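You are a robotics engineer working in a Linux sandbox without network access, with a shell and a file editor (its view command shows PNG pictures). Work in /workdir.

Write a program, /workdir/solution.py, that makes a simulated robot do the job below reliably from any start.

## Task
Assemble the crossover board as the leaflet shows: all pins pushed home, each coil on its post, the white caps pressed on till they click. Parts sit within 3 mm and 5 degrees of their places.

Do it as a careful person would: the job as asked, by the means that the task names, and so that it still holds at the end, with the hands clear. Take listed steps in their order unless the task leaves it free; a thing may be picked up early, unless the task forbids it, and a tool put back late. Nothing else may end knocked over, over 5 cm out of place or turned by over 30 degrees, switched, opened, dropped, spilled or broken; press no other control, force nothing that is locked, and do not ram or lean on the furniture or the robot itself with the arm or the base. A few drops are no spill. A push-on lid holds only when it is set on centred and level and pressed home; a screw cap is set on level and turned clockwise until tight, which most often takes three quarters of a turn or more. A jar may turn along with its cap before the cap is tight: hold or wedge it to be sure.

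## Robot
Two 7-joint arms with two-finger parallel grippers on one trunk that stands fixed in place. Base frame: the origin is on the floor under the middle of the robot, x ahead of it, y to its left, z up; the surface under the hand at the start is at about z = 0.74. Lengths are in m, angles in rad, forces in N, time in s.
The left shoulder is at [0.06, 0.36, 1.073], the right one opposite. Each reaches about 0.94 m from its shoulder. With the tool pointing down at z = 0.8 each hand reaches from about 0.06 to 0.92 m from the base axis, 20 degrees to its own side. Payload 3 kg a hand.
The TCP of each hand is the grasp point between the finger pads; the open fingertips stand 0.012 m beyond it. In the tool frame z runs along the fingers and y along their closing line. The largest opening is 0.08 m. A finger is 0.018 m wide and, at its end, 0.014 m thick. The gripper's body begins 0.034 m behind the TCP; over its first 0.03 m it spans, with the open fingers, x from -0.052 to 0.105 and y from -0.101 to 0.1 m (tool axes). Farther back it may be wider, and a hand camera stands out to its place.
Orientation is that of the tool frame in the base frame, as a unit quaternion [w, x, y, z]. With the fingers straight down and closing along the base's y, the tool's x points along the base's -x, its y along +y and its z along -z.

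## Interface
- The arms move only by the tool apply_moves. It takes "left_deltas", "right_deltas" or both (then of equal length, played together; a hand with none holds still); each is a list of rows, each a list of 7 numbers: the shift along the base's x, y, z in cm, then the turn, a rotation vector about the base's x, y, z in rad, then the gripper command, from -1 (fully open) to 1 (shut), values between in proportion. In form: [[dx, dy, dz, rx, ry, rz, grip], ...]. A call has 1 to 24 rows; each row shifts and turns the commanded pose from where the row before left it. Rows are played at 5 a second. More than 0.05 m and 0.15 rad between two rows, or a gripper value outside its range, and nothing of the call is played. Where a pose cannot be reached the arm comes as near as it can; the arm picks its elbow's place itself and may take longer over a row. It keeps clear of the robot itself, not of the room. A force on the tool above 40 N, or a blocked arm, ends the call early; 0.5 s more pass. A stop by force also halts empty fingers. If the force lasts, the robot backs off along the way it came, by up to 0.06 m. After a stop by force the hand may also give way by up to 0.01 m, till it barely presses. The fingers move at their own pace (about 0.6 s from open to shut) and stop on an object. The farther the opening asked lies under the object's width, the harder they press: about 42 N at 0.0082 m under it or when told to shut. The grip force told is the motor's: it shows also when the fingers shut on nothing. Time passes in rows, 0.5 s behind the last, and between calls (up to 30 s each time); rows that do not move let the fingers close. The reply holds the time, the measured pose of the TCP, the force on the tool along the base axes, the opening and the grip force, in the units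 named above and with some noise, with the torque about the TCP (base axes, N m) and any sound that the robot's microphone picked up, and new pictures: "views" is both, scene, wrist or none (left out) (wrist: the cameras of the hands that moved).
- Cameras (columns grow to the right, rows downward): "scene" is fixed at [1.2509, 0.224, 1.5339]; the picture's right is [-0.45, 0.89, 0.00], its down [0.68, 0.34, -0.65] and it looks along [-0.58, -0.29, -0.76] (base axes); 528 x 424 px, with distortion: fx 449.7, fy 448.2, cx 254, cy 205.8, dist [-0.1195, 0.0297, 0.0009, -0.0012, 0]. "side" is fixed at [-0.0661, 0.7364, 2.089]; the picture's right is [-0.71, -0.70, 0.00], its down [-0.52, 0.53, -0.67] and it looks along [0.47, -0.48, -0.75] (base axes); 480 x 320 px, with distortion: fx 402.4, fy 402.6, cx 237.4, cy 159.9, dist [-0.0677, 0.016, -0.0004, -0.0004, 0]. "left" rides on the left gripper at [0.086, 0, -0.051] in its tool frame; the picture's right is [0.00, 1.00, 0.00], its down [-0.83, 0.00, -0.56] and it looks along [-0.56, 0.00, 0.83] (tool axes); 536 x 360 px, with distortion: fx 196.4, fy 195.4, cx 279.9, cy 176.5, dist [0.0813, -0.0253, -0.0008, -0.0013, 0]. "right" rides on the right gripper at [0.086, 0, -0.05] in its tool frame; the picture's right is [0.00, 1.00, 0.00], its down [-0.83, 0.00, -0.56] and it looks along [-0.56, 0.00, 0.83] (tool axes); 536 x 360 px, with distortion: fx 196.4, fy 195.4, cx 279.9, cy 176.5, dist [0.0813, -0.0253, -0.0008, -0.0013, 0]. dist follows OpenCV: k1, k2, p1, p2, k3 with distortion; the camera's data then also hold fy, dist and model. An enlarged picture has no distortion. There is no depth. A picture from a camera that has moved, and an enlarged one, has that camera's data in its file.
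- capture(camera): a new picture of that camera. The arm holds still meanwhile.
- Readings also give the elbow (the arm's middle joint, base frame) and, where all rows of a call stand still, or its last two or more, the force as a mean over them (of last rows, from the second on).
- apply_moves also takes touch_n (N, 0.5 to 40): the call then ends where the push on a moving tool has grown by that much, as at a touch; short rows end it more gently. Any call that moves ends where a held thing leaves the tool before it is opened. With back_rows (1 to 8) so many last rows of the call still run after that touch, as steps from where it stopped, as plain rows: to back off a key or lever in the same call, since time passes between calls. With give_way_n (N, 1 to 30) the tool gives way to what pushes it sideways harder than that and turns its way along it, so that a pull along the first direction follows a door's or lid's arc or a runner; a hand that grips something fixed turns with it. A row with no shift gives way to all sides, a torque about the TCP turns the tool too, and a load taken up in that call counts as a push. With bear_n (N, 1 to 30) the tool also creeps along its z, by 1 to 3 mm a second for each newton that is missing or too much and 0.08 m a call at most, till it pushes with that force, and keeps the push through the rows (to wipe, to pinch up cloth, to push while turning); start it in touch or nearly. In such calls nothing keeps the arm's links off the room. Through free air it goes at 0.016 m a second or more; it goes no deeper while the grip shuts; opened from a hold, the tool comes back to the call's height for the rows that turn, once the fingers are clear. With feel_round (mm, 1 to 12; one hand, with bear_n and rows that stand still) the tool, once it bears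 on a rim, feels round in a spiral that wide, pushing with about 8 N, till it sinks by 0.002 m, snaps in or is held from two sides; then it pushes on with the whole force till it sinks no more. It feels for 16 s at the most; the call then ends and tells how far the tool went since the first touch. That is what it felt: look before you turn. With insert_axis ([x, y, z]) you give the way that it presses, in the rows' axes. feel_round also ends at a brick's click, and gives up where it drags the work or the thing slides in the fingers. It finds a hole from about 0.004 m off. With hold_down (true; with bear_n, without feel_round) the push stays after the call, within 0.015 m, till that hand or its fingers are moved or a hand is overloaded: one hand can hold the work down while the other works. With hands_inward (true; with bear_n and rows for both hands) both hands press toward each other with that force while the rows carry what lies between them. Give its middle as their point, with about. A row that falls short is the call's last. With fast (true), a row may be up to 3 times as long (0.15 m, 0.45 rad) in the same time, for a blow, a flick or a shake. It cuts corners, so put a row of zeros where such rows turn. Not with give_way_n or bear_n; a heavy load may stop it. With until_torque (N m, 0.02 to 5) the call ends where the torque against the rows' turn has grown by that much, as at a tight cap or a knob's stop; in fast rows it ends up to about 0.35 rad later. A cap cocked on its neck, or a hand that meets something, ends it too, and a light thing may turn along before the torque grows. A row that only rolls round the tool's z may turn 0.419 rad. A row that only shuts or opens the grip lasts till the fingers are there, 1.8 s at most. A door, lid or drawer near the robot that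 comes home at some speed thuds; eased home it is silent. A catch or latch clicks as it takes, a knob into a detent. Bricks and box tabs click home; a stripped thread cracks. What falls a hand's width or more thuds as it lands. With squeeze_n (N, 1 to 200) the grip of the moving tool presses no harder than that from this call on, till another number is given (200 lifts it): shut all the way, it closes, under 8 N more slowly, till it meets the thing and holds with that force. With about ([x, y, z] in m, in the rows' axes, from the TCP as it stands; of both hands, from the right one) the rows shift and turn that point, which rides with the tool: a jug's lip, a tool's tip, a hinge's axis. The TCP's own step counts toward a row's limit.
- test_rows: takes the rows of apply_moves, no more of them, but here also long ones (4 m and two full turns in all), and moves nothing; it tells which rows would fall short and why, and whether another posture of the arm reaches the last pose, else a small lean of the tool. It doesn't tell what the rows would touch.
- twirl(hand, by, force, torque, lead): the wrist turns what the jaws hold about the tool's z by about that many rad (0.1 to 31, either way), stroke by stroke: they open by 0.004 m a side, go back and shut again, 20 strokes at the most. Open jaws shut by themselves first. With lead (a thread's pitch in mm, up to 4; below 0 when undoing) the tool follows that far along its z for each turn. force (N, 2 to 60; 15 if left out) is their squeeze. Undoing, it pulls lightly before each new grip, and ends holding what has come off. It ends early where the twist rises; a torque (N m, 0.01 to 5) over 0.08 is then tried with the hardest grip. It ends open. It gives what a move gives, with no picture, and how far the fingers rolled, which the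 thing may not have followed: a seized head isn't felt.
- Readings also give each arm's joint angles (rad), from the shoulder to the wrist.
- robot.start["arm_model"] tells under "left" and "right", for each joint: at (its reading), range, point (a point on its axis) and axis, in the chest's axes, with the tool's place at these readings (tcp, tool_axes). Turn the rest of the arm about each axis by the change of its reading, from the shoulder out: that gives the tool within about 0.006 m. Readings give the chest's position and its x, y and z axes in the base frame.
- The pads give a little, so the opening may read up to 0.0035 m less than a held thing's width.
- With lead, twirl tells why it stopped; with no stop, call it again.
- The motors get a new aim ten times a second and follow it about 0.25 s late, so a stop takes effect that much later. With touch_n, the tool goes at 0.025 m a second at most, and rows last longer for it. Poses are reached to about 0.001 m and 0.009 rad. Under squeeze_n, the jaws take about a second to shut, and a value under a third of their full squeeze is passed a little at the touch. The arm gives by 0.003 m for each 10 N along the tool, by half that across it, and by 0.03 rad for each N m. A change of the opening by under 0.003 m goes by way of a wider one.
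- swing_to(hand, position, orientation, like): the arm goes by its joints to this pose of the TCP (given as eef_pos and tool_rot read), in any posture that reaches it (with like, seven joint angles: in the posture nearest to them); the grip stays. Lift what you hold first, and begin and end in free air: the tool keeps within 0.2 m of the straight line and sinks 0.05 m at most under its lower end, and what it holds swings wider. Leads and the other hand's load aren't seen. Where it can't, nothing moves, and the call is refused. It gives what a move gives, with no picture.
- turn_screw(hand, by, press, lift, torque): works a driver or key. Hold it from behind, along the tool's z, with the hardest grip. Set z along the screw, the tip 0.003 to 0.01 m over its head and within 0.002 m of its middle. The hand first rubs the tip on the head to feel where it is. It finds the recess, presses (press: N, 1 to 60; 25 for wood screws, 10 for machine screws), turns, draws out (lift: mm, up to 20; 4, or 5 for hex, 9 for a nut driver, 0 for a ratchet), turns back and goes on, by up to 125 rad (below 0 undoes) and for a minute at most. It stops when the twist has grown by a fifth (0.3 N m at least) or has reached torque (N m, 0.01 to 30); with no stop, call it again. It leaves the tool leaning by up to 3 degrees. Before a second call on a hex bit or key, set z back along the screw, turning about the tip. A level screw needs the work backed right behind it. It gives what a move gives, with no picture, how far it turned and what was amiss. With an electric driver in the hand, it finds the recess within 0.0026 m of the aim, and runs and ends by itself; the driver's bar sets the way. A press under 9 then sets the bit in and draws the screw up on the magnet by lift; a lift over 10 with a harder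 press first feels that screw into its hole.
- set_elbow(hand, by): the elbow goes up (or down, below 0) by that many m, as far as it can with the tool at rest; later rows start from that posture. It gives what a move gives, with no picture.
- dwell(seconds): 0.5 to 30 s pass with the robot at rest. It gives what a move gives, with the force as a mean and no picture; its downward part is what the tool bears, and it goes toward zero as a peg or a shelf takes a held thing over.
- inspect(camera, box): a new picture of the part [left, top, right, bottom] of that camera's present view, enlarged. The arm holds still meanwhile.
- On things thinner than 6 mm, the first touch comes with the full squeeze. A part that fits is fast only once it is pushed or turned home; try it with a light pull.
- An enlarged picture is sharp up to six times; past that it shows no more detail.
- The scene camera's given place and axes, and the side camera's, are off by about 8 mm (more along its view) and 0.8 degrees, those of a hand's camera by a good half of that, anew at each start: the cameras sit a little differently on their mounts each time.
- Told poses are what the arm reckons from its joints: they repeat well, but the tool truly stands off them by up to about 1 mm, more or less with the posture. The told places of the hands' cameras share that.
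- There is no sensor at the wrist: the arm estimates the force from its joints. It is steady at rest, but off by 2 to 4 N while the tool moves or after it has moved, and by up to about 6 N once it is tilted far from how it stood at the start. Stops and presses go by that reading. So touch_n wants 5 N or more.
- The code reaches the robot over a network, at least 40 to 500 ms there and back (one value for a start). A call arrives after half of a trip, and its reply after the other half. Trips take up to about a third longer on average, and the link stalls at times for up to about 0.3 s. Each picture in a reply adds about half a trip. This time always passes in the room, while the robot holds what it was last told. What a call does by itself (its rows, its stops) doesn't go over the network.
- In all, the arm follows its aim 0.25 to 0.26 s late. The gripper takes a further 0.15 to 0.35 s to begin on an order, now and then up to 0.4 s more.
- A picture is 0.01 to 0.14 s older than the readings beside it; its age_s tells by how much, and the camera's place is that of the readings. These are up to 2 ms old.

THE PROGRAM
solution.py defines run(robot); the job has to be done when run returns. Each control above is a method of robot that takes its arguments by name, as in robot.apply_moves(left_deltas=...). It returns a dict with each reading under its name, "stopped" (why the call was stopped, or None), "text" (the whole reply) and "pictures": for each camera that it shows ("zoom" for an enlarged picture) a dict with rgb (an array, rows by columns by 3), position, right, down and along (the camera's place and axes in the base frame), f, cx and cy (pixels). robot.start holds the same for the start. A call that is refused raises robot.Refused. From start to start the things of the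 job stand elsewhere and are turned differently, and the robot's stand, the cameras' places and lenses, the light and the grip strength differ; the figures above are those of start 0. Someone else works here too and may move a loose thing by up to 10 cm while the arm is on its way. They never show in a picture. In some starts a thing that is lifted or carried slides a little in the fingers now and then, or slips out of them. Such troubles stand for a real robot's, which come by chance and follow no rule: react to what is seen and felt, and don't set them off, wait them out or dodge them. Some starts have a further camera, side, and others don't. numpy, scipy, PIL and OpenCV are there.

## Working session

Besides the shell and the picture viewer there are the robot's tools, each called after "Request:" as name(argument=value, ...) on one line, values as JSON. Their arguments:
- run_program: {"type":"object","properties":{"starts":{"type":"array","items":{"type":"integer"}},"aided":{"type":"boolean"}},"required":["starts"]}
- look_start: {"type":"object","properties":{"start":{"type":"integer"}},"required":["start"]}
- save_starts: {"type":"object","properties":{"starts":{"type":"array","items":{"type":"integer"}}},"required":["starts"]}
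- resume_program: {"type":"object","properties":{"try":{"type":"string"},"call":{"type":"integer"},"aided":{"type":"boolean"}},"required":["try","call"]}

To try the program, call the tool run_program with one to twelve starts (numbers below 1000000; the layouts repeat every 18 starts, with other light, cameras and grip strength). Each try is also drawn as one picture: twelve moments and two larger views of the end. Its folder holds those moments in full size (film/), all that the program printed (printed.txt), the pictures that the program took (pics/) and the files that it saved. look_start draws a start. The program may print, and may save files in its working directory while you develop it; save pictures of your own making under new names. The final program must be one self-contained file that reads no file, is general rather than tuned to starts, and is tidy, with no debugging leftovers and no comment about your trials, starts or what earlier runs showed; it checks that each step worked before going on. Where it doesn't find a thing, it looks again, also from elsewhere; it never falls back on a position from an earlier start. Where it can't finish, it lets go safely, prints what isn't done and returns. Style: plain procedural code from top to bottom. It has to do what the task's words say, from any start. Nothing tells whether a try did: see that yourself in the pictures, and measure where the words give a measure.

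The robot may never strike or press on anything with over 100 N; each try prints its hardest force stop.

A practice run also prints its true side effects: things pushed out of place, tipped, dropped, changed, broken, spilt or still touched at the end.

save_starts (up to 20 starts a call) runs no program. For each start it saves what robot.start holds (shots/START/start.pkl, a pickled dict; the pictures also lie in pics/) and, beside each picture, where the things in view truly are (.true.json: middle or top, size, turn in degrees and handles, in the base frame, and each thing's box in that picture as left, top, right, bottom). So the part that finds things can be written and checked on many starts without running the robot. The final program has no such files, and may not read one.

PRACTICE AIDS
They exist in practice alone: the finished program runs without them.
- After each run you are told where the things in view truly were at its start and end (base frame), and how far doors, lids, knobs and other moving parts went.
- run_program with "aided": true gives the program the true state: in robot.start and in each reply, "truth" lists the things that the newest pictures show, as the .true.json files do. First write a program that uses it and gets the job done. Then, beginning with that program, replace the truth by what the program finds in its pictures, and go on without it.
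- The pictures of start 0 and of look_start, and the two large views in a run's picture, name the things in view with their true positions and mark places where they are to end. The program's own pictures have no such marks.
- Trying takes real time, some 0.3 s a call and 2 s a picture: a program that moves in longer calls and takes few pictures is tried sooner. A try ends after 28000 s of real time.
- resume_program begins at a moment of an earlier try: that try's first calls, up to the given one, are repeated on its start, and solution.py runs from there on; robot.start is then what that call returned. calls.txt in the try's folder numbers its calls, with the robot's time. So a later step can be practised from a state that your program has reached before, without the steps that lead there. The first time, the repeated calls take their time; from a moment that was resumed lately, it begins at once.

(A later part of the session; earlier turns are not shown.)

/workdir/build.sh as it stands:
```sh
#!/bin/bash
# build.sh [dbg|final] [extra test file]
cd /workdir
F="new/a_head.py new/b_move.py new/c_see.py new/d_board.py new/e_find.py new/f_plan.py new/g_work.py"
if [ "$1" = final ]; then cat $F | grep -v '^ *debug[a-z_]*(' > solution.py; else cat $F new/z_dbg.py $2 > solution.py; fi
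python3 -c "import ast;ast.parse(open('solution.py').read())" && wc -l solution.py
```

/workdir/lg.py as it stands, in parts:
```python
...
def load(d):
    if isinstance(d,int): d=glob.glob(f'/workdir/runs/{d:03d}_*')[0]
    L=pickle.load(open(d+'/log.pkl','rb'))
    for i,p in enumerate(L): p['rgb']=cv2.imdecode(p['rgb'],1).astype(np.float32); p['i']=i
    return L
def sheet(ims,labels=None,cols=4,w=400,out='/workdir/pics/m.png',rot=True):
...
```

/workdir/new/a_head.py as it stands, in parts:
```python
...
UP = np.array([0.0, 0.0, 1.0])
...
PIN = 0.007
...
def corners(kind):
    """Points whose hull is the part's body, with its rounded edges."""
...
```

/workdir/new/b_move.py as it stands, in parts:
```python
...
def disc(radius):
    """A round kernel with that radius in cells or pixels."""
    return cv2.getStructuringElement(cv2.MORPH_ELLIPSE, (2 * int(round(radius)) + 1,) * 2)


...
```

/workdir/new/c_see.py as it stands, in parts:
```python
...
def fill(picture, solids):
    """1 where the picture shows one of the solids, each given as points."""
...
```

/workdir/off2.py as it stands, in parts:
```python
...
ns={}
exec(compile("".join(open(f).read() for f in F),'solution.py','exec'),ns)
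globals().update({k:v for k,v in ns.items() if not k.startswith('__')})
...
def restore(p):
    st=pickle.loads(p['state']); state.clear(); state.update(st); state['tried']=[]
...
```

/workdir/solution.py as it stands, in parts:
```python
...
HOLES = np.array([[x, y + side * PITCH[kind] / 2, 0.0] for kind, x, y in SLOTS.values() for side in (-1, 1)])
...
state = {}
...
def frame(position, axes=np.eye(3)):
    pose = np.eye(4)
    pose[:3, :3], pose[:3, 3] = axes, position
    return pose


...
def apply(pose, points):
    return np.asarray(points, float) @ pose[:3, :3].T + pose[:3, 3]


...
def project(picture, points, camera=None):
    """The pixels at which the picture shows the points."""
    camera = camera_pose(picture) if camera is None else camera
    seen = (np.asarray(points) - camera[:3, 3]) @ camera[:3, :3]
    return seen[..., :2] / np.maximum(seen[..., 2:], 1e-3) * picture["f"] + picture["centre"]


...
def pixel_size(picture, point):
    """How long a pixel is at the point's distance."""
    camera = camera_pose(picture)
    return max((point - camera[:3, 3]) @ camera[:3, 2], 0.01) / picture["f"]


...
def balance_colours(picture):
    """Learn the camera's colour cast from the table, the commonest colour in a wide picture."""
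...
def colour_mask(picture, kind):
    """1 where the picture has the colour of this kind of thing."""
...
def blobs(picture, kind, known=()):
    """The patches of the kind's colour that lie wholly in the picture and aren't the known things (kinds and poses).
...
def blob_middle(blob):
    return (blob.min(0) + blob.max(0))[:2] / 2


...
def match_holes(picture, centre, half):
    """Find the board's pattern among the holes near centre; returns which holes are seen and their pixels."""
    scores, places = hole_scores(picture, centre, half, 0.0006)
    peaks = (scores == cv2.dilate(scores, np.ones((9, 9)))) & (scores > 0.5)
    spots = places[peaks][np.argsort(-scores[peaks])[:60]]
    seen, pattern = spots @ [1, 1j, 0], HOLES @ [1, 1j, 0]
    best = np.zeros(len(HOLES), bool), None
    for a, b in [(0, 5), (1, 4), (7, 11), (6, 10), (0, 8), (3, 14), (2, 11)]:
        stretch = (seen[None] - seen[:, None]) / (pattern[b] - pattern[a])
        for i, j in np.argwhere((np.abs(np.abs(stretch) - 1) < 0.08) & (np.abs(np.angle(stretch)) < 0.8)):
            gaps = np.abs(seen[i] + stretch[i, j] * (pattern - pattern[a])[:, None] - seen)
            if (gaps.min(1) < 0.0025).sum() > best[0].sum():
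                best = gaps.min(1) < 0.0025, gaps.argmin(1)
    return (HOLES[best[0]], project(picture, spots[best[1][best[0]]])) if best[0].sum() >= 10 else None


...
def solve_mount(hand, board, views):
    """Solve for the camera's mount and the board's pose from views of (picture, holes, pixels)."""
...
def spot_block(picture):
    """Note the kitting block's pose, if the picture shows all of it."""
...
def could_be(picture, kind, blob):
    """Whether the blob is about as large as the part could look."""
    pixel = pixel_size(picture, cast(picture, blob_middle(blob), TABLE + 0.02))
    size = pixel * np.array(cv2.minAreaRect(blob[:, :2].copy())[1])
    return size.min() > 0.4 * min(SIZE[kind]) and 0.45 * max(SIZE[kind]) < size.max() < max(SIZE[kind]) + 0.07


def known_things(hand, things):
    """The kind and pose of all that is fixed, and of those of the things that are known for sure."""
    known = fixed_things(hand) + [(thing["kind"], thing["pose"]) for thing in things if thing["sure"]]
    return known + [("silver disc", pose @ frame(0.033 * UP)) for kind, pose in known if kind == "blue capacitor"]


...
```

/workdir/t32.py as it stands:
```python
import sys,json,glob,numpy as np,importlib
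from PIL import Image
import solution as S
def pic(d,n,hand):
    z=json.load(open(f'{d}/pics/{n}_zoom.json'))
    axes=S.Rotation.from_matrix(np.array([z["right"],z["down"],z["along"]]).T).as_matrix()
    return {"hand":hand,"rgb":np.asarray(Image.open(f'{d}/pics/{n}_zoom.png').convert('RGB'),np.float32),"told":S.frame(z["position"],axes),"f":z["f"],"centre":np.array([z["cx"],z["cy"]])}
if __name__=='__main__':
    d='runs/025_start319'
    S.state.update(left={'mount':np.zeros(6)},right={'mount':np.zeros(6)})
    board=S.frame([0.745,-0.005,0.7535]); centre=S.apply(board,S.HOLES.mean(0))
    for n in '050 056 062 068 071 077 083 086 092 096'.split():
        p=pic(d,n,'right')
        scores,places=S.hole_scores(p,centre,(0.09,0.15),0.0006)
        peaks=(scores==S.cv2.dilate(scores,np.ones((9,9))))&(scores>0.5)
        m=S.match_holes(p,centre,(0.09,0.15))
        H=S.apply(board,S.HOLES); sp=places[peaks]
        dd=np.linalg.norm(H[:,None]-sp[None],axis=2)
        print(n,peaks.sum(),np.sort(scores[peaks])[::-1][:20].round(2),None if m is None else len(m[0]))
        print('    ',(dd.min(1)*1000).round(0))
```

View /workdir/pics/m322.png

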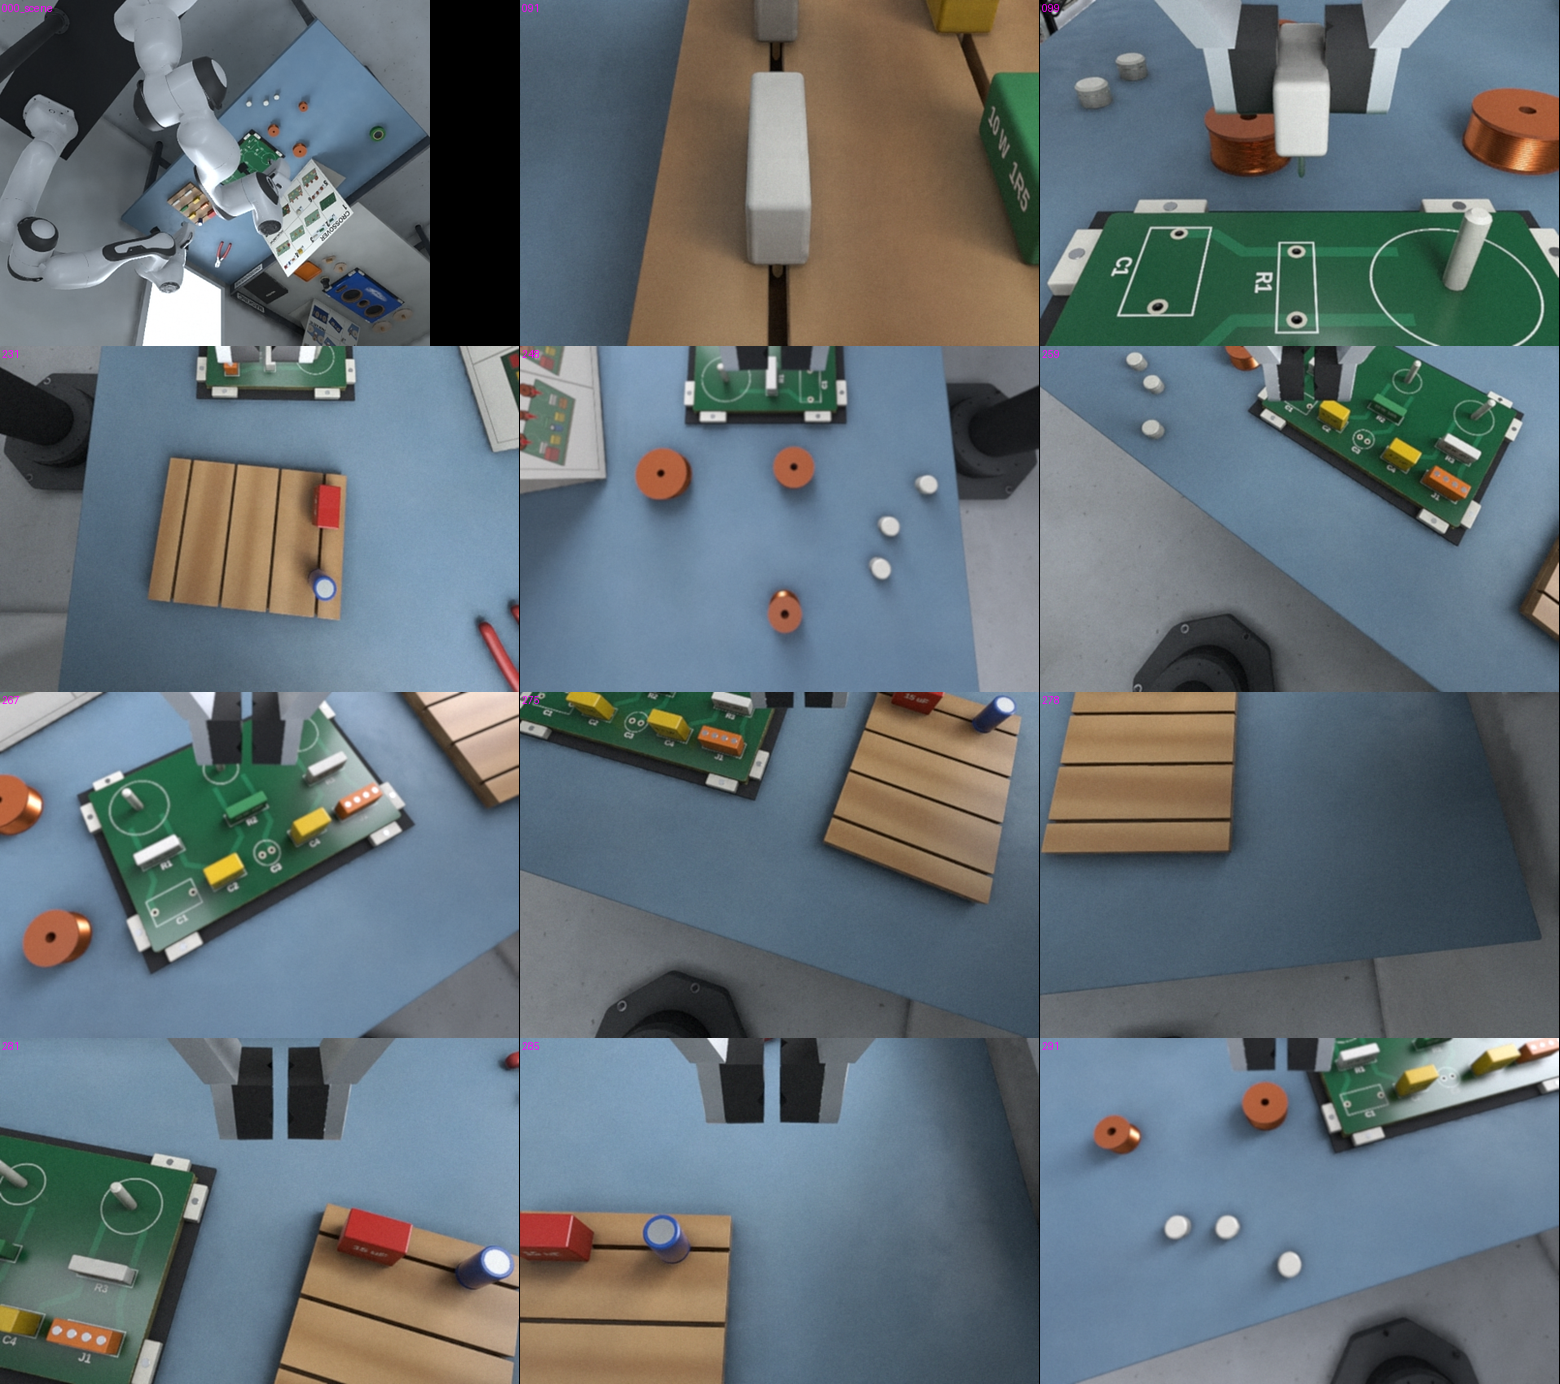

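```bash
cd /workdir && cat > t33.py <<'E'
import sys,numpy as np,glob,lg
import solution as S, cv2
from t32 import pic
d='runs/025_start322'
S.state.update(left={'mount':np.zeros(6)},right={'mount':np.zeros(6)},loose=[],done=['R1','R2','R3','C2','C4','J1'])
board=S.frame([0.745,-0.005,0.7535]); centre=S.apply(board,S.HOLES.mean(0))
views=[]
for n in '051 057 063 069 072 078'.split():
    p=pic(d,n,'right'); m=S.match_holes(p,centre,(0.09,0.15))
    if m: views.append((p,*m))
S.state['right']['board'],miss=S.solve_mount('right',board,views); print(S.state['right']['mount'].round(4),miss,S.state['right']['board'][:3,3])
p=pic(d,'084','right'); S.balance_colours(p); print(S.state['right']['gain']); S.state['left']['gain']=1; S.spot_block(p); print(S.state.get('block'))
ims=[]
for n in '084 231 281 285'.split():
    p=pic(d,n,'right'); k='blue capacitor'
    c=np.array([0.79,-0.352,0.775]); u=S.project(p,c).astype(int); r=int(0.035/S.pixel_size(p,c))
    m=S.colour_mask(p,k); h,s,v=p['hsv']
    sl=(slice(max(u[1]-r,0),u[1]+r),slice(max(u[0]-r,0),u[0]+r))
    for im in (p['rgb'][sl].astype(np.uint8),np.dstack([m[sl]*255]*3),cv2.applyColorMap(np.clip((h[sl]-190)*255/60,0,255).astype(np.uint8),cv2.COLORMAP_JET)[...,::-1],cv2.applyColorMap((s[sl]*255).astype(np.uint8),cv2.COLORMAP_JET)[...,::-1]):
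        ims.append(cv2.resize(im,(300,300),interpolation=cv2.INTER_NEAREST))
    bl=S.blobs(p,k,S.known_things('right',[]))
    print(n,[(S.blob_middle(b),S.could_be(p,k,b)) for b in bl],u,S.pixel_size(p,c))
lg.sheet(ims,['']*len(ims),4,300)
E
python3 t33.py
cat > t34.py <<'E'
import numpy as np, solution as S
from t32 import pic
src=open('solution.py').read().replace("np.abs(np.abs(stretch) - 1) < 0.08","np.abs(np.abs(stretch) - 1) < 0.2"); exec(src,S.__dict__)
d='runs/025_start319'
S.state.update(left={'mount':np.zeros(6)},right={'mount':np.zeros(6)})
board=S.frame([0.745,-0.005,0.7535]); centre=S.apply(board,S.HOLES.mean(0)); views=[]
for n in '050 056 062 068 071 077 083 086 092 096'.split():
    p=pic(d,n,'right'); m=S.match_holes(p,centre,(0.09,0.15)); print(n,m and len(m[0]))
    if m: views.append((p,*m))
b,miss=S.solve_mount('right',board,views); print(S.state['right']['mount'].round(4),miss,b[:3,3])
E
python3 t34.py; grep -h ' mount ' runs/02[23]*/trace.txt | awk 'NR%2==0' | sed 's/.*\] \[\(.*\)\] .*/\1/' | python3 -c "
import sys,numpy as np
a=np.array([[float(x) for x in l.replace('[',' ').replace(']',' ').split()[-10:][:6]] for l in sys.stdin if len(l.split())>=10]);print(len(a),a.std(0).round(1),np.abs(a).max(0))"
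```

```text
[ 0.0011 -0.001  -0.0044  0.0007  0.0015  0.0043] 0.22395815970128297 [ 0.74402277 -0.00329285  0.75371605]
[1.0185186 1.0526316 1.0855263]
[[ 0.09509402 -0.9954683   0.          0.71882989]
 [ 0.9954683   0.09509402  0.         -0.30639606]
 [ 0.          0.          1.          0.74021605]
 [ 0.          0.          0.          1.        ]]
084 [(array([205. , 113.5]), np.False_)] [204 111] 0.0009607139803460071
231 [(array([202. , 113.5]), np.False_)] [202 109] 0.0009576437151060863
281 [(array([ 39. , 120.5]), np.True_)] [ 34 120] 0.0006517583212738747
285 [(array([385.5, 171. ]), np.False_), (array([387.5, 145.5]), np.False_)] [382 148] 0.0006099704678513227
050 16
056 16
062 16
068 16
071 14
077 14
083 16
086 16
092 16
096 16
[-0.0004 -0.0019  0.015   0.0021  0.0108 -0.0002] 0.24526452209251914 [ 0.74498379 -0.003684    0.75415074]
48 [2.8 3.4 5.3 6.1 5.2 6.9] [ 7.67  9.16 14.04 17.99 12.47 15.95]
```

View /workdir/pics/m.png

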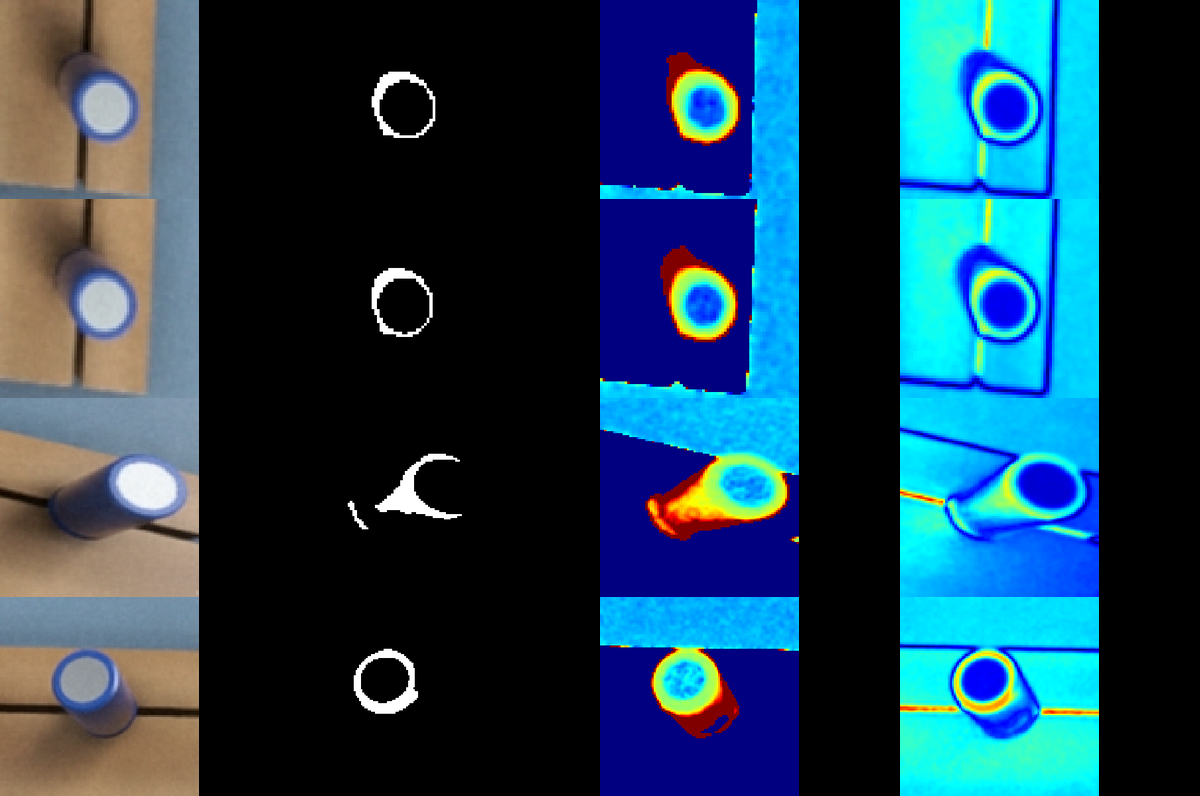

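```bash
cd /workdir && cat lg.py; echo ----; cat t16.py; echo ----; cat t30.py; echo ---; cat new/z_dbg.py; cat ed.py; ls runs | cut -c1-3 | uniq -c | tr '\n' ' '; ls shots | wc -l; nproc
```

```text
import pickle,cv2,numpy as np,glob,sys
from PIL import Image, ImageDraw
def load(d):
    if isinstance(d,int): d=glob.glob(f'/workdir/runs/{d:03d}_*')[0]
    L=pickle.load(open(d+'/log.pkl','rb'))
    for i,p in enumerate(L): p['rgb']=cv2.imdecode(p['rgb'],1).astype(np.float32); p['i']=i
    return L
def sheet(ims,labels=None,cols=4,w=400,out='/workdir/pics/m.png',rot=True):
    h=w*357//536; rows=(len(ims)+cols-1)//cols
    W=Image.new('RGB',(w*cols,h*rows))
    for s,a in enumerate(ims):
        im=Image.fromarray(np.clip(a,0,255).astype(np.uint8))
        if rot: im=im.rotate(180)
        k=min(w/im.width,h/im.height); im=im.resize((int(im.width*k),int(im.height*k)),Image.LANCZOS)
        if labels: ImageDraw.Draw(im).text((2,2),str(labels[s]),fill=(255,0,255))
        W.paste(im,((s%cols)*w,(s//cols)*h))
    W.save(out)
if __name__=='__main__':
    L=load(int(sys.argv[1])); sel=[]
    for a in sys.argv[2].split(','):
        if a[0].isdigit():
            b=[int(x) for x in a.split('-')]; sel+=L[b[0]:b[-1]+1]
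        else: sel+=[p for p in L if p['tag'].startswith(a)]
    sheet([p['rgb'] for p in sel],[f"{p['i']} {p['tag']}" for p in sel],*[int(x) for x in sys.argv[3:5]])
----
# replay surveys / near looks / holds / examines of logged runs with the present code
from off2 import *
import sys,re
from t12 import err
from t15 import replay
mode=sys.argv[1]; dirs=sorted(sum([glob.glob('runs/'+a.replace('s','_start')) for a in sys.argv[2:]],[]))
R={}
def cerr(p,kind,pose):
    c=apply(pose,[0,0,(SIZE[kind][2]-(PIN if kind in PITCH else 0))/2]); ts=[x for x in p['truth'] if x['name'].replace('coil cap','cap')==kind]
    return min([(c-x['centre'])*1000 for x in ts]+[np.full(3,99.)],key=np.linalg.norm)
for d in dirs:
    L=lg.load(d)
    if mode=='survey':
        for p in L:
            if p['tag']!='survey': continue
            restore(p); h=p['hand']; c=np.array([0.73,0.23 if h=="left" else -0.27,table(h)])
            if 'gain' not in state[h]: balance_colours(p); spot_leaflet(p,c,(0.24,0.19))
            spot_block(p)
            for t in take_stock(p,c,(0.24,0.19)):
                if t['sure']: R.setdefault(t['kind'],[]).append([t['share'],err(p,t)])
                else: print(d,p['i'],t['kind'],round(t['share'],2),round(err(p,t)))
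    if mode=='hold':
        for p in L:
            if p['tag']!='deliver': continue
            restore(p); h=p['hand']; kind=STEPS[list(STEPS)[len(state['done'])]][0]
            ns['_LINES'].clear(); check_hold(h,kind,p); q=float(re.search(r'q([\d.]+)',ns['_LINES'][-1]).group(1))
            e=cerr(p,kind,p['tool']@state[h]['hold']); R.setdefault(kind,[]).append([q,*e])
            if abs(e[2])>2 or q<0.5: print(d,ns['_LINES'][-1])
    if mode=='examine':
        ii=[p['i'] for p in L if p['tag']=='examine'][::3]
        for i in ii:
            restore(L[i]); kind=STEPS[list(STEPS)[len(state['done'])]][0]; t0=time.time(); ns['_LINES'].clear()
            replay(L,i,kind); print(d[5:],' '.join(l[4:] for l in ns['_LINES']).replace(kind,''),round(time.time()-t0,1))
for k,v in R.items():
    v=np.array(v); print(f"{k:17s}",len(v),'min',v.min(0).round(2),'median',np.median(v,0).round(2),'max',v.max(0).round(2))
----
# first surveys under other exposures: which parts are not found for sure
from off2 import *
import sys,collections
WANT={'left':['large coil','medium coil','small coil']+['cap']*3,'right':[k for k,_,_ in SLOTS.values()]}
for d in sorted(sum([glob.glob('runs/'+a.replace('s','_start')) for a in sys.argv[1:]],[])):
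    try: L=pickle.load(open(d+'/log.pkl','rb'))
    except Exception: continue
    out=[]
    for h in SIDE:
        ps=[p for p in L if p['tag']=='survey' and p['hand']==h][:1]
        for p0 in ps:
            rgb=cv2.imdecode(p0['rgb'],1).astype(np.float32)
            for k in (1.0,1.2,0.75):
                p={a:b for a,b in p0.items()}; p['rgb']=np.clip(rgb*k,0,255); restore(p)
                if 'gain' in state[h]: continue
                c=np.array([0.73,0.23 if h=="left" else -0.27,table(h)])
                balance_colours(p); spot_leaflet(p,c,(0.24,0.19)); spot_block(p)
                ts=take_stock(p,c,(0.24,0.19)); got=collections.Counter(t['kind'] for t in ts if t['sure']); want=collections.Counter(WANT[h])
                if got!=want or (h=='right' and 'block' not in state): out.append(f"{h[0]}x{k} miss {list((want-got).elements())} extra {list((got-want).elements())} {'' if h=='left' or 'block' in state else 'NOBLOCK'}")
    if out: print(d[5:],out,flush=True)
---


# ---- debugging hooks (not part of the final file)
import pickle as _pickle, time as _time, sys as _sys, traceback as _tb
_T0 = _time.time(); _LOG = []; _LINES = []; _N = [0]; _LAST = {}
np.set_printoptions(suppress=True, linewidth=200)
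def debug(*a):
    _LINES.append(f"[{_N[0]}] " + " ".join(str(x) for x in a))
class _Spy:
    def __init__(s, robot): s._r = robot; s.start = robot.start; s.Refused = robot.Refused
    def __getattr__(s, name):
        def call(**kw):
            reply = getattr(s._r, name)(**kw); _N[0] += 1; _LAST["reply"] = reply
            if name == "apply_moves":
                hand = "left" if "left_deltas" in kw else "right"
                extra = [l for l in reply["text"].split("\n") if not l.startswith(("left", "right", "chest", "time", "truth")) or "reach" in l]
                opts = {k: v for k, v in kw.items() if "deltas" not in k}
                _LINES.append(f"   . {_N[0]} t={reply['time']} w={_time.time()-_T0:.0f} {hand[0]} n={len(kw[hand+'_deltas'])} {opts or ''} {reply[hand+'_eef_pos']} F={reply[hand+'_contact_force']} gap={reply[hand+'_finger_gap']} elb={reply[hand+'_elbow'][1]:.2f} q6={reply[hand+'_joint angles'][5]:.2f} {' | '.join(extra)[:260]}")
                if reply["stopped"] and "touch_n" not in kw and "bear_n" not in kw: debug("STOP", reply["stopped"][:120])
                _LAST["time"] = reply["time"]
            if name == "set_elbow": _LINES.append(f"   . {_N[0]} t={reply['time']} ELBOW {kw['hand'][0]} {reply[kw['hand']+'_eef_pos']} {reply[kw['hand']+'_elbow']} {reply['stopped']}")
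            if name == "test_rows" and "every row" not in reply["text"]: debug("test_rows", reply["text"][:200])
            return reply
        return call
_look = look
def look(hand, points):
    picture = _look(hand, points)
    f = _sys._getframe(1); tag = f.f_code.co_name
    if tag == "look_from": tag = f.f_back.f_code.co_name
    p = dict(picture); p["rgb"] = cv2.imencode(".png", picture["rgb"].astype(np.uint8))[1]
    t = _LAST["reply"].get("truth"); t = (t["things"] if isinstance(t, dict) else t) or []
    keep = {k: v for k, v in state.items() if k in ("done", "block", "loose")}
    keep.update({h: {k: v for k, v in state[h].items() if k != "lens"} for h in SIDE})
    p.update(tag=tag, truth=t, call=_N[0], state=_pickle.dumps(keep), tool=tool(hand), gap=state[hand]["gap"], mount=state[hand]["mount"].copy(), board=state[hand].get("board"))
    _LOG.append(p); picture["truth"] = t; picture["i"] = len(_LOG) - 1; _LAST["picture"] = picture
    _LINES.append(f"   . {_N[0]} w={_time.time()-_T0:.0f} picture {len(_LOG)-1} {tag}")
    return picture
def _err(picture, kind, pose):
    c = apply(pose, [0, 0, (SIZE[kind][2] - (PIN if kind in PITCH else 0)) / 2])
    ts = [t for t in picture.get("truth") or [] if t["name"].replace("coil cap", "cap") == kind]
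    if not ts: return ""
    t = min(ts, key=lambda t: np.linalg.norm(t["centre"] - c))
    return f"err={np.round((c - t['centre']) * 1000, 1)} true yaw {t['yaw']} tilt {t['tilt']}"
def debug_things(picture, things):
    debug("seen", f"p{picture.get('i')}", "; ".join(f"{t['kind'][:6]} {t['pose'][0,3]:.3f} {t['pose'][1,3]:.3f} q{t['share']:.2f}{'' if t['sure'] else '?'}" for t in things))
def debug_examined(pictures, kind, pose, share):
    debug("examined", f"p{pictures[0].get('i')}", kind, np.round(middle(kind, pose), 4), "z", np.round(pose[:3, 2], 2), "x", np.round(pose[:3, 0], 2), f"q{share:.2f}", _err(pictures[-1], kind, pose))
def _yl(hand, p): return f"{np.round(p[:3, 3], 3)} tw{twist(hand, p):.2f} lean{np.degrees(np.arctan2(-p[2, 0], -p[2, 2])):.0f} roll{np.degrees(np.arcsin(p[2, 1])):.0f}"
def debug_plan(hand, thing, grip, goal, choices, aims, play):
    debug("plan", aims.__name__[:4] + ("" if play > 0.005 else "TIGHT"), "xyz"[np.abs(grip[:3, 1]).argmax()], hand, thing["kind"], _yl(hand, thing["pose"] @ grip), "->", _yl(hand, goal @ grip), f"tilt{np.degrees(tilt(goal)):.0f}", [round(float(c[0]), 1) for c in choices])
def debug_near(hand, kind, old, pose, share):
    debug("near", f"p{len(_LOG)-1}", np.round((pose - old)[:3, 3] * 1000, 1), f"{np.degrees(stride(old, pose)[5]):.1f}deg q{share:.2f}", _err(_LAST["picture"], kind, pose))
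def debug_hold(hand, kind, picture, pose, share):
    old = tool(hand) @ state[hand]["hold"]; s = stride(old, pose); Y = tool(hand)[:3, 1]
    debug("hold", f"p{picture.get('i')}", np.round(np.array([s[:3] @ np.cross(Y, UP), s[:3] @ Y, s[2]]) * 1000, 1), f"{np.degrees(s[3:] @ Y):.1f}deg q{share:.2f} gap{state[hand]['gap']}", _err(picture, kind, pose))
_run = run
def run(robot):
    try:
        _run(_Spy(robot))
    except Exception:
        debug("CRASH", _tb.format_exc()); print(_tb.format_exc()[-600:])
    finally:
        debug("END", _LAST.get("time"), len(state["done"]))
        _pickle.dump(_LOG, open("log.pkl", "wb")); open("trace.txt", "w").write("\n".join(_LINES) + "\n")
def rep(f,*pairs):
    f='/workdir/new/'+f; s=open(f).read()
    for a,b in zip(pairs[::2],pairs[1::2]):
        assert s.count(a)==1,(s.count(a),a)
        s=s.replace(a,b)
    open(f,'w').write(s)
def func(f,name,new):
    import re
    f='/workdir/new/'+f; s=open(f).read()
    m=re.search(r'^def '+name+r'\(.*?(?=\n\n\n|\Z)',s,re.S|re.M); assert m,name
    tail=s[m.end():]
    open(f,'w').write(s[:m.start()]+new.strip('\n')+(tail if tail else '\n'))
      1 002       1 003       1 004       1 005       1 006       4 007      10 008      12 009       1 010       1 011       3 012      10 013       1 014       1 015      10 016      12 017      12 018       1 019       1 020       2 021      12 022      12 023       1 024      12 025 18
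2
```

```bash
cd /workdir && cat new/g_work.py
```

```text
# ---------------------------------------------------------------- picking and placing

def holding(hand):
    return state[hand]["opening"] == 0 and state[hand]["gap"] > 0.005


def surroundings(kind, pose, margin, below=0.0):
    """Points round the part, for a picture that is to show it with a margin."""
    border = around([0, 0, -margin - below], margin, 2 * margin + below)
    return (apply(pose, corners(kind))[:, None] + border).reshape(-1, 3)


def take_load(hand, kind, pose):
    """Note that the hand holds the part, which is at this pose now and may slide down yet."""
    body, inverse = apply(pose, solid(kind)), np.linalg.inv(tool(hand))
    state[hand].update(hold=inverse @ pose, load=apply(inverse, np.vstack([body, body - 0.6 * SIZE[kind][2] * UP])))


def check_hold(hand, kind, picture):
    """Measure how far the part has slid in the fingers; a long slide has to show plainly, under an upright hand."""
    before, closing = tool(hand) @ state[hand]["hold"], tool(hand)[:3, 1]
    pose = best_shift(kind, before, [picture], 0.0007, (closing, -0.0014, 0.0014), (UP, -SIZE[kind][2], 0.008))
    pose, share = fit_edges(kind, pose, [picture], np.array([[*(0.002 * closing), 0, 0, 0], ANYHOW[2]]), 0.0015)
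    debug_hold(hand, kind, picture, pose, share)
    if (share > 0.4 and abs(pose - before)[2, 3] < 0.0025) or (share > 0.75 and tool(hand)[2, 2] < -0.92):
        take_load(hand, kind, pose)


def let_go(hand):
    """Open the fingers just clear of the part, and rise."""
    set_fingers(hand, max(state[hand]["gap"], state[hand]["width"]) + RELEASE)
    state[hand]["load"] = np.zeros((0, 3))
    rise(hand)


def pick(hand, thing, grip, leeway):
    """Grip the thing; returns whether the hand has it."""
    arm, kind = state[hand], thing["kind"]
    make_way(hand)
    arm["width"] = span(kind, np.abs(grip[:3, 1]).argmax())
    arm["opening"] = arm["width"] + leeway
    if not travel(hand, raised(thing["pose"] @ grip, 0.045), tolerance=0.003):
        return False
    pose, share = fit_standing(kind, thing["pose"], look(hand, surroundings(kind, thing["pose"], 0.01)), 0.006)
    debug_near(hand, kind, thing["pose"], pose, share)
    if share < 0.45 or (share < 0.7 and "examined" not in thing):
        return False
    pose = thing["pose"] = pose if share >= 0.7 else thing["pose"]
    if not arrive(hand, raised(pose @ grip, 0.04), pose @ grip, step=0.005, touch_n=8):
        rise(hand)
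        return False
    set_fingers(hand, 0.0)
    if abs(arm["gap"] - arm["width"] + 0.001) > 0.004:
        let_go(hand)
        return False
    hold = np.linalg.inv(grip)
    hold[[0, 2], 3] = apply(np.linalg.inv(tool(hand)), pose[:3, 3])[[0, 2]]
    take_load(hand, kind, tool(hand) @ hold)
    return True


def drag(hand, pose, by):
    """Set the shut fingertips on what is under the pose, and draw it along."""
    make_way(hand)
    state[hand]["opening"] = 0.001
    if travel(hand, raised(pose, 0.03)) and arrive(hand, raised(pose, 0.003), step=0.005, touch_n=8):
        if not move(hand, raised(pose, -0.006), step=0.002, rest=0, touch_n=5):
            shift(hand, by, 0.002, bear_n=6)
    rise(hand)


def on_holes(picture, kind, goal):
    """The goal, shifted to where the picture shows the part's holes."""
    holes = apply(goal, pins(kind) * [1, 1, 0])
    pixels = [find_hole(picture, hole, 0.0025) for hole in holes]
    offsets = [cast(picture, pixel, hole[2]) - hole for pixel, hole in zip(pixels, holes) if pixel is not None]
    debug("holes", np.round(np.array(offsets) * 1000, 2).tolist())
    return frame(np.mean(offsets, axis=0)) @ goal if offsets else goal


def entry_depth(kind, goal, home):
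    """How far the part goes down from where it meets the top of its holes, groove or post."""
    if kind not in PITCH:
        return 0.0 if not home else 0.008 if kind == "cap" else SIZE["post"][2]
    enters = home or tilt(goal) < 0.3 and in_groove(goal[:3, 3])
    return lowest(kind, goal) - apply(goal, pins(kind))[:, 2].min() if enters else 0.0


def touch_down(hand, target, depth):
    """Let the part down by touch; returns whether it stopped beside its way in, about depth short of the target."""
    above = at_height(target, max(tool(hand)[2, 3], target[2, 3] + depth + 0.003))
    if arrive(hand, above, raised(target, depth + 0.003), step=0.005, touch_n=8):
        move(hand, raised(target, -0.02), step=0.003, rest=0, touch_n=6)
    short = tool(hand)[2, 3] - target[2, 3]
    debug("touch", round(short * 1000, 1), state["snapped"])
    return depth > 0 and holding(hand) and not state["snapped"] and depth - 0.003 < short < depth + 0.004


def lower(hand, target, depth, home):
    """Set the part down, feeling for its holes, post or groove if need be; returns how far it stays short."""
    missed = touch_down(hand, target, depth)
    if missed and home:
        play(hand, [np.zeros(6)] * 3, bear_n=12, feel_round=4, insert_axis=[0, 0, -1])
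        debug("felt", np.round((tool(hand) - target)[:3, 3] * 1000, 1), state["snapped"])
    for across in (0.002, -0.002, 0.004, -0.004):
        if missed and not home:               # dab, since feeling round would drag the loose block along
            shift(hand, 0.004 * UP, 0.005)
            missed = touch_down(hand, frame(across * state["block"][:3, 1]) @ target, depth)
            debug("dab", across, missed)
    return tool(hand)[2, 3] - target[2, 3]


def press(hand, by, force):
    """Push down till the force is reached, and take the load off again."""
    aim = tool(hand)[2, 3] - by
    if shift(hand, -by * UP, 0.002, touch_n=force):
        shift(hand, (tool(hand)[2, 3] - aim) * UP, 0.01)


def press_home(hand, kind, goal, short):
    """Press the part, which has found its way in, the rest of the way; returns how far it stays short."""
    if kind not in COILS or short > 0.001:
        press(hand, max(short, 0) + 0.009, 10 if kind in COILS else 20)
    if kind not in COILS and not state["snapped"]:
        press(hand, 0.025, 30)
    if not state["snapped"]:
        check_hold(hand, kind, look(hand, surroundings(kind, goal, 0.008)))
    debug("pressed", round((tool(hand) @ state[hand]["hold"] - goal)[2, 3] * 1000, 1), state["snapped"])
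    return (tool(hand) @ state[hand]["hold"] - goal)[2, 3]


def deliver(hand, kind, goal, home):
    """Set the held part into the goal, and press if that is its home; returns how far it is short, else None."""
    arm, gripped, depth = state[hand], state[hand]["hold"], entry_depth(kind, goal, home)
    holes, blind = home and kind in PITCH, depth and has_hidden_pins(kind)
    for swing in np.array([0, 1, -1, 2, -2] if blind else [0, 0, 0]) * (0.1 if home else 0.2):
        aim = spun(goal, [swing])[0]
        carried = rise(hand) and move(hand, *route(hand, tool(hand), aim @ np.linalg.inv(arm["hold"])))
        if not carried or not holding(hand):
            return None
        shown = surroundings(kind, tool(hand) @ arm["hold"], 0.004, 0.6 * SIZE[kind][2])
        picture = look(hand, np.vstack([shown, around(goal[:3, 3], 0.026)]) if holes else shown)
        check_hold(hand, kind, picture)
        if home and np.linalg.norm((arm["hold"] - gripped)[:3, 3]) > 0.006:
            return None
        if holes:
            aim = spun(on_holes(picture, kind, goal), [swing])[0]
        short = lower(hand, aim @ np.linalg.inv(arm["hold"]), depth, home)
        if home and holding(hand) and not state["snapped"] and short < depth - 0.003:
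            if short < -0.002 and kind not in COILS:
                return None                   # too deep: the part has turned in the fingers, so don't press
            short = press_home(hand, kind, goal, short)
        if state["snapped"] or holding(hand) and short < (depth - 0.003 if depth else 0.015):
            return short
    return None


def put_down(hand):
    """Set whatever the hand holds on what is under it, and let go."""
    if holding(hand):
        move(hand, at_height(tool(hand), table(hand) + 0.012), step=0.005, rest=0, touch_n=6)
    let_go(hand)


def is_in(hand, step, pose):
    """Whether a part at this pose has already found its way into its holes or onto its post."""
    kind, home = STEPS[step][0], seat(hand, step)
    turned = not is_round(kind) and abs(np.sin(heading(pose) - heading(home))) > 0.1
    return (tilt(pose) < 0.1 and not turned and apart(pose[:3, 3], home[:3, 3]) < 0.004
            and -0.004 < (pose - home)[2, 3] < entry_depth(kind, home, True) - 0.002)


def do_step(step):
    """Move a part of the step's kind, as often as it takes, till it is home."""
    kind, last_seen, state["tried"] = STEPS[step][0], None, []
    for _ in range(24):
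        thing = find(kind, last_seen)
        choice, last_seen, state["snapped"] = plan(step, thing), thing["pose"][:3, 3], False
        if choice is None:
            drag(*plan_drag(thing))
            forget(thing)
            continue
        hand, grip, leeway, goal, home = choice
        picked = pick(hand, thing, grip, leeway)
        forget(thing)
        if not picked:
            continue
        was_in = home and is_in(hand, step, thing["pose"])
        if was_in:
            short = press_home(hand, kind, goal, (thing["pose"] - goal)[2, 3])
        else:
            short = deliver(hand, kind, goal, home)
        if short is None and holding(hand) and deliver(hand, kind, thing["pose"], False) is None:
            put_down(hand)
        else:
            let_go(hand)
        last_seen = tool(hand)[:3, 3]
        if home and short is not None and (state["snapped"] or (was_in or kind in COILS) and short < 0.003):
            return
    raise Failed(f"the {kind} would not go home")


# ---------------------------------------------------------------- the job

def run(robot):
    """Calibrate both hands on the board, do the leaflet's steps in order, and take the hands away."""
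    state.clear()
    state.update(robot=robot, left={}, right={}, done=[], loose=[], snapped=False)
    note(robot.start)
    for hand in SIDE:
        lens = robot.start["pictures"].get(hand) or robot.capture(camera=hand)["pictures"][hand]
        state[hand].update(aim=tool(hand)[:3, :3], opening=OPEN, mount=np.zeros(6), load=np.zeros((0, 3)), lens=lens)
    try:
        make_way("left")
        calibrate("left", find_board("left"))
        survey("left")
        make_way("right")
        calibrate("right", state["left"]["board"])
        for step in STEPS:
            debug("STEP", step)
            do_step(step)
            state["done"].append(step)
    except (Failed, robot.Refused) as trouble:
        print(f"Stopped: {trouble}. Not done: {', '.join(step for step in STEPS if step not in state['done'])}.")
    for hand in SIDE:
        if state[hand]["opening"] == 0:
            put_down(hand)
        park(hand)
```

```bash
cd /workdir && cat off2.py; cat t12.py | head -20; cp -r new new_bak_025; cat > t35.py <<'E'
# blue colour statistics: own pixels vs. all else, on logged pictures with truth
from off2 import *
import sys
H=np.zeros((2,36,20)); n=0; rows=[]
for d in sorted(glob.glob('runs/0[12][0-9]_*')):
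    try: L=pickle.load(open(d+'/log.pkl','rb'))
    except Exception: continue
    for p in [p for p in L if p['tag']=='survey' and p['hand']=='right' and p.get('truth') and 'state' in p][1:2]+[p for p in L if p['tag']=='survey' and p['hand']=='left' and p.get('truth') and 'state' in p][1:2]:
        p=dict(p); p['rgb']=cv2.imdecode(p['rgb'],1).astype(np.float32); restore(p)
        if 'gain' not in state[p['hand']]: continue
        colour_mask(p,'cap'); h,s,v=p['hsv']
        t=[x for x in p['truth'] if x['name']=='blue capacitor']
        own=np.zeros(h.shape,bool); near=own
        if t:
            pose=frame(np.array(t[0]['centre'])-[0,0,(0.0338-PIN)/2]); m=fill(p,[apply(pose,corners('blue capacitor'))])
            own=(cv2.erode(m,disc(1))>0)&(fill(p,[apply(pose@frame(0.033*UP),corners('silver disc'))])==0); near=cv2.dilate(m,disc(5))>0
        for k,m in enumerate((own,~near)):
            m=m&(v>35); H[k]+=np.histogram2d(h[m],s[m],bins=(36,20),range=((200,344),(0,1)))[0]
        n+=1
print(n)
for k in (0,1):
    print('own' if k==0 else 'other')
    for i in range(28): print(200+4*i,' '.join(f"{int(x/(1 if k==0 else 1)):7d}" for x in H[k,i,2:14]))
E
./build.sh dbg && python3 t35.py
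```

```text
import lg, numpy as np, cv2, pickle, json, time, glob
import subprocess
F="new/a_head.py new/b_move.py new/c_see.py new/d_board.py new/e_find.py new/f_plan.py new/g_work.py new/z_dbg.py".split()
ns={}
exec(compile("".join(open(f).read() for f in F),'solution.py','exec'),ns)
globals().update({k:v for k,v in ns.items() if not k.startswith('__')})
def flush():
    for l in ns['_LINES']: print(l)
    ns['_LINES'].clear()
def restore(p):
    st=pickle.loads(p['state']); state.clear(); state.update(st); state['tried']=[]
def fresh():
    state.clear(); state.update(done=[],loose=[],snapped=False,tried=[])
    for h in SIDE: state[h]=dict(board=frame([0.745,-0.005,0.7535]),pose=frame([0.48,0.38*SIDE[h],0.98],DOWN),load=np.zeros((0,3)),opening=0.08,mount=np.zeros(6))
def draw(p,kind,pose,im=None,col=(255,0,255)):
    im=p['rgb'].copy() if im is None else im
    for x in rim(p,kind,pose)[1]: cv2.circle(im,(int(round(x[0])),int(round(x[1]))),1,col,-1)
    for x in project(p,apply(pose,pins(kind))): cv2.circle(im,(int(round(x[0])),int(round(x[1]))),3,(0,255,255),1)
    return im
def layout(n):
    fresh(); seen={}
    for f in glob.glob(f'shots/{n}/pics/*.true.json'):
        d=json.load(open(f))
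        for t in (d if isinstance(d,list) else d['things']): seen[(t['name'],tuple(t['centre']))]=t
    for t in seen.values():
        k=t['name'].replace('coil cap','cap')
        if k in SIZE:
            pose=stood([*t['centre'][:2],t['foot_top_z'][1]-round(SIZE[k][2],3)],np.radians(t['yaw']))
            if k=='kitting block': state['block']=pose
            else: state['loose'].append(dict(kind=k,pose=pose,sure=1.0))
from off2 import *
CAL=['runs/006_start0']+[f'runs/008_start{s}' for s in (5,6,8,9,10,11,12)]
def err(p,t):
    c=middle(t['kind'],t['pose']); ts=[x for x in p['truth'] if x['name'].replace('coil cap','cap')==t['kind']]
    return min([apart(x['centre'],c) for x in ts]+[0.099])*1000
if __name__=='__main__':
  for d in CAL:
    L=lg.load(d); fresh(); print(d)
    for h in SIDE:
        o=[p for p in L if p['tag']=='overview' and p['hand']==h]
        if not o: continue
        p=o[0]; state[h].update(mount=p['mount'],board=p['board'])
        c=np.array([0.73,0.28*SIDE[h],table(h)]); t0=time.time()
        balance_colours(p); spot_leaflet(p,c,(0.24,0.19)); spot_block(p); th=take_stock(p,c,(0.24,0.19))
        ns['_LINES'].pop(); l=' '.join(x[4:] for x in ns['_LINES']); ns['_LINES'].clear()
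        tt=p['truth']; p['truth']=tt['things'] if isinstance(tt,dict) else tt
        print(' ',l,round(time.time()-t0,1),'|',' '.join(f"{t['kind'][:3]}{t['share']:.2f}{'' if t['sure'] else '?'}/{err(p,t):.0f}" for t in th))
1525 solution.py
116
own
200       0       0       0       0       0       0       0       0       0       0       0       0
204       0       0       0       0      20       0       0       0       0       0       0       0
208       0       0       2       0       1       1       0       0       0       0       0       0
212       0       4      18      30      15       4      21      15       1       0       0       0
216       0       0       5      46      89     151     128     121      85     130      58      10
220       0       0       2       5      34      79     237     568     945    1171    1243     436
224       1       5       8      21      72     171     345     631     715     514      97       1
228       1       8      35      75     160     266     360     213      38       0       0       0
232       2      23      59      92     189     246      65       1       1       0       0       0
236      17      43      64     162     196      23       0       0       0       0       0       0
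240      15      44      97     198      34       0       0       0       0       0       0       0
244      21      30     155     143       2       0       0       0       0       0       0       0
248      25      70     212      49       0       0       0       0       0       0       0       0
252      20      90     193      12       0       0       0       0       0       0       0       0
256      20     129      94       0       0       0       0       0       0       0       0       0
260      14     148      47       0       0       0       0       0       0       0       0       0
264      30     145      16       0       0       0       0       0       0       0       0       0
268      33     143       3       0       0       0       0       0       0       0       0       0
272      63     109       0       0       0       0       0       0       0       0       0       0
276      90      80       0       0       0       0       0       0       0       0       0       0
280     106      33       0       0       0       0       0       0       0       0       0       0
284     109      23       0       0       0       0       0       0       0       0       0       0
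288     132      13       0       0       0       0       0       0       0       0       0       0
292     119       8       0       0       0       0       0       0       0       0       0       0
296     101       1       0       0       0       0       0       0       0       0       0       0
300     127       0       0       0       0       0       0       0       0       0       0       0
304     123       3       0       0       0       0       0       0       0       0       0       0
308     124       3       0       0       0       0       0       0       0       0       0       0
other
200  500327   46007    7483    2747    3985    1136      25       8       0       0       0       0
204  928920  143057   47406  203905 8547461 1711526      50      15       0       0       0       0
208  484767   90664   26256  105662 2819762  674718      30      28       2       0       0       0
212  110712   24401    8433    8416    3577     132       7      29      20       0       0       0
216   24515    7587    3150    1967      70       6       6      19      63       4       0       0
220    7485    2703    2008     187       2       4       3      11      48      40       0       0
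224    3502    1087    1015       7       0       0       0       0       0       0       0       0
228    1937     983     227       0       0       0       0       0       0       0       0       0
232     837     866      20       0       0       0       0       0       0       0       0       0
236     485     574       3       0       0       0       0       0       0       0       0       0
240     409     432       0       0       0       0       0       0       0       0       0       0
244     344     394       0       0       0       0       0       0       0       0       0       0
248     298     337       1       0       0       0       0       0       0       0       0       0
252     278     342       0       0       0       0       0       0       0       0       0       0
256     268     285       1       0       0       0       0       0       0       0       0       0
260     271     233       0       0       0       0       0       0       0       0       0       0
264     248     242       0       0       0       0       0       0       0       0       0       0
268     253     243       0       0       0       0       0       0       0       0       0       0
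272     237     202       0       0       0       0       0       0       0       0       0       0
276     246     182       0       0       0       0       0       0       0       0       0       0
280     233     174       0       0       0       0       0       0       0       0       0       0
284     256     146       1       0       0       0       0       0       0       0       0       0
288     245     160       0       0       0       0       0       0       0       0       0       0
292     247     125       2       0       0       0       0       0       0       0       0       0
296     264     138       0       0       0       0       0       0       0       0       0       0
300     243     165       0       0       0       0       0       0       0       0       0       0
304      99     348       2       0       0       0       0       0       0       0       0       0
308      48     424      15       0       0       0       0       0       0       0       0       0
```

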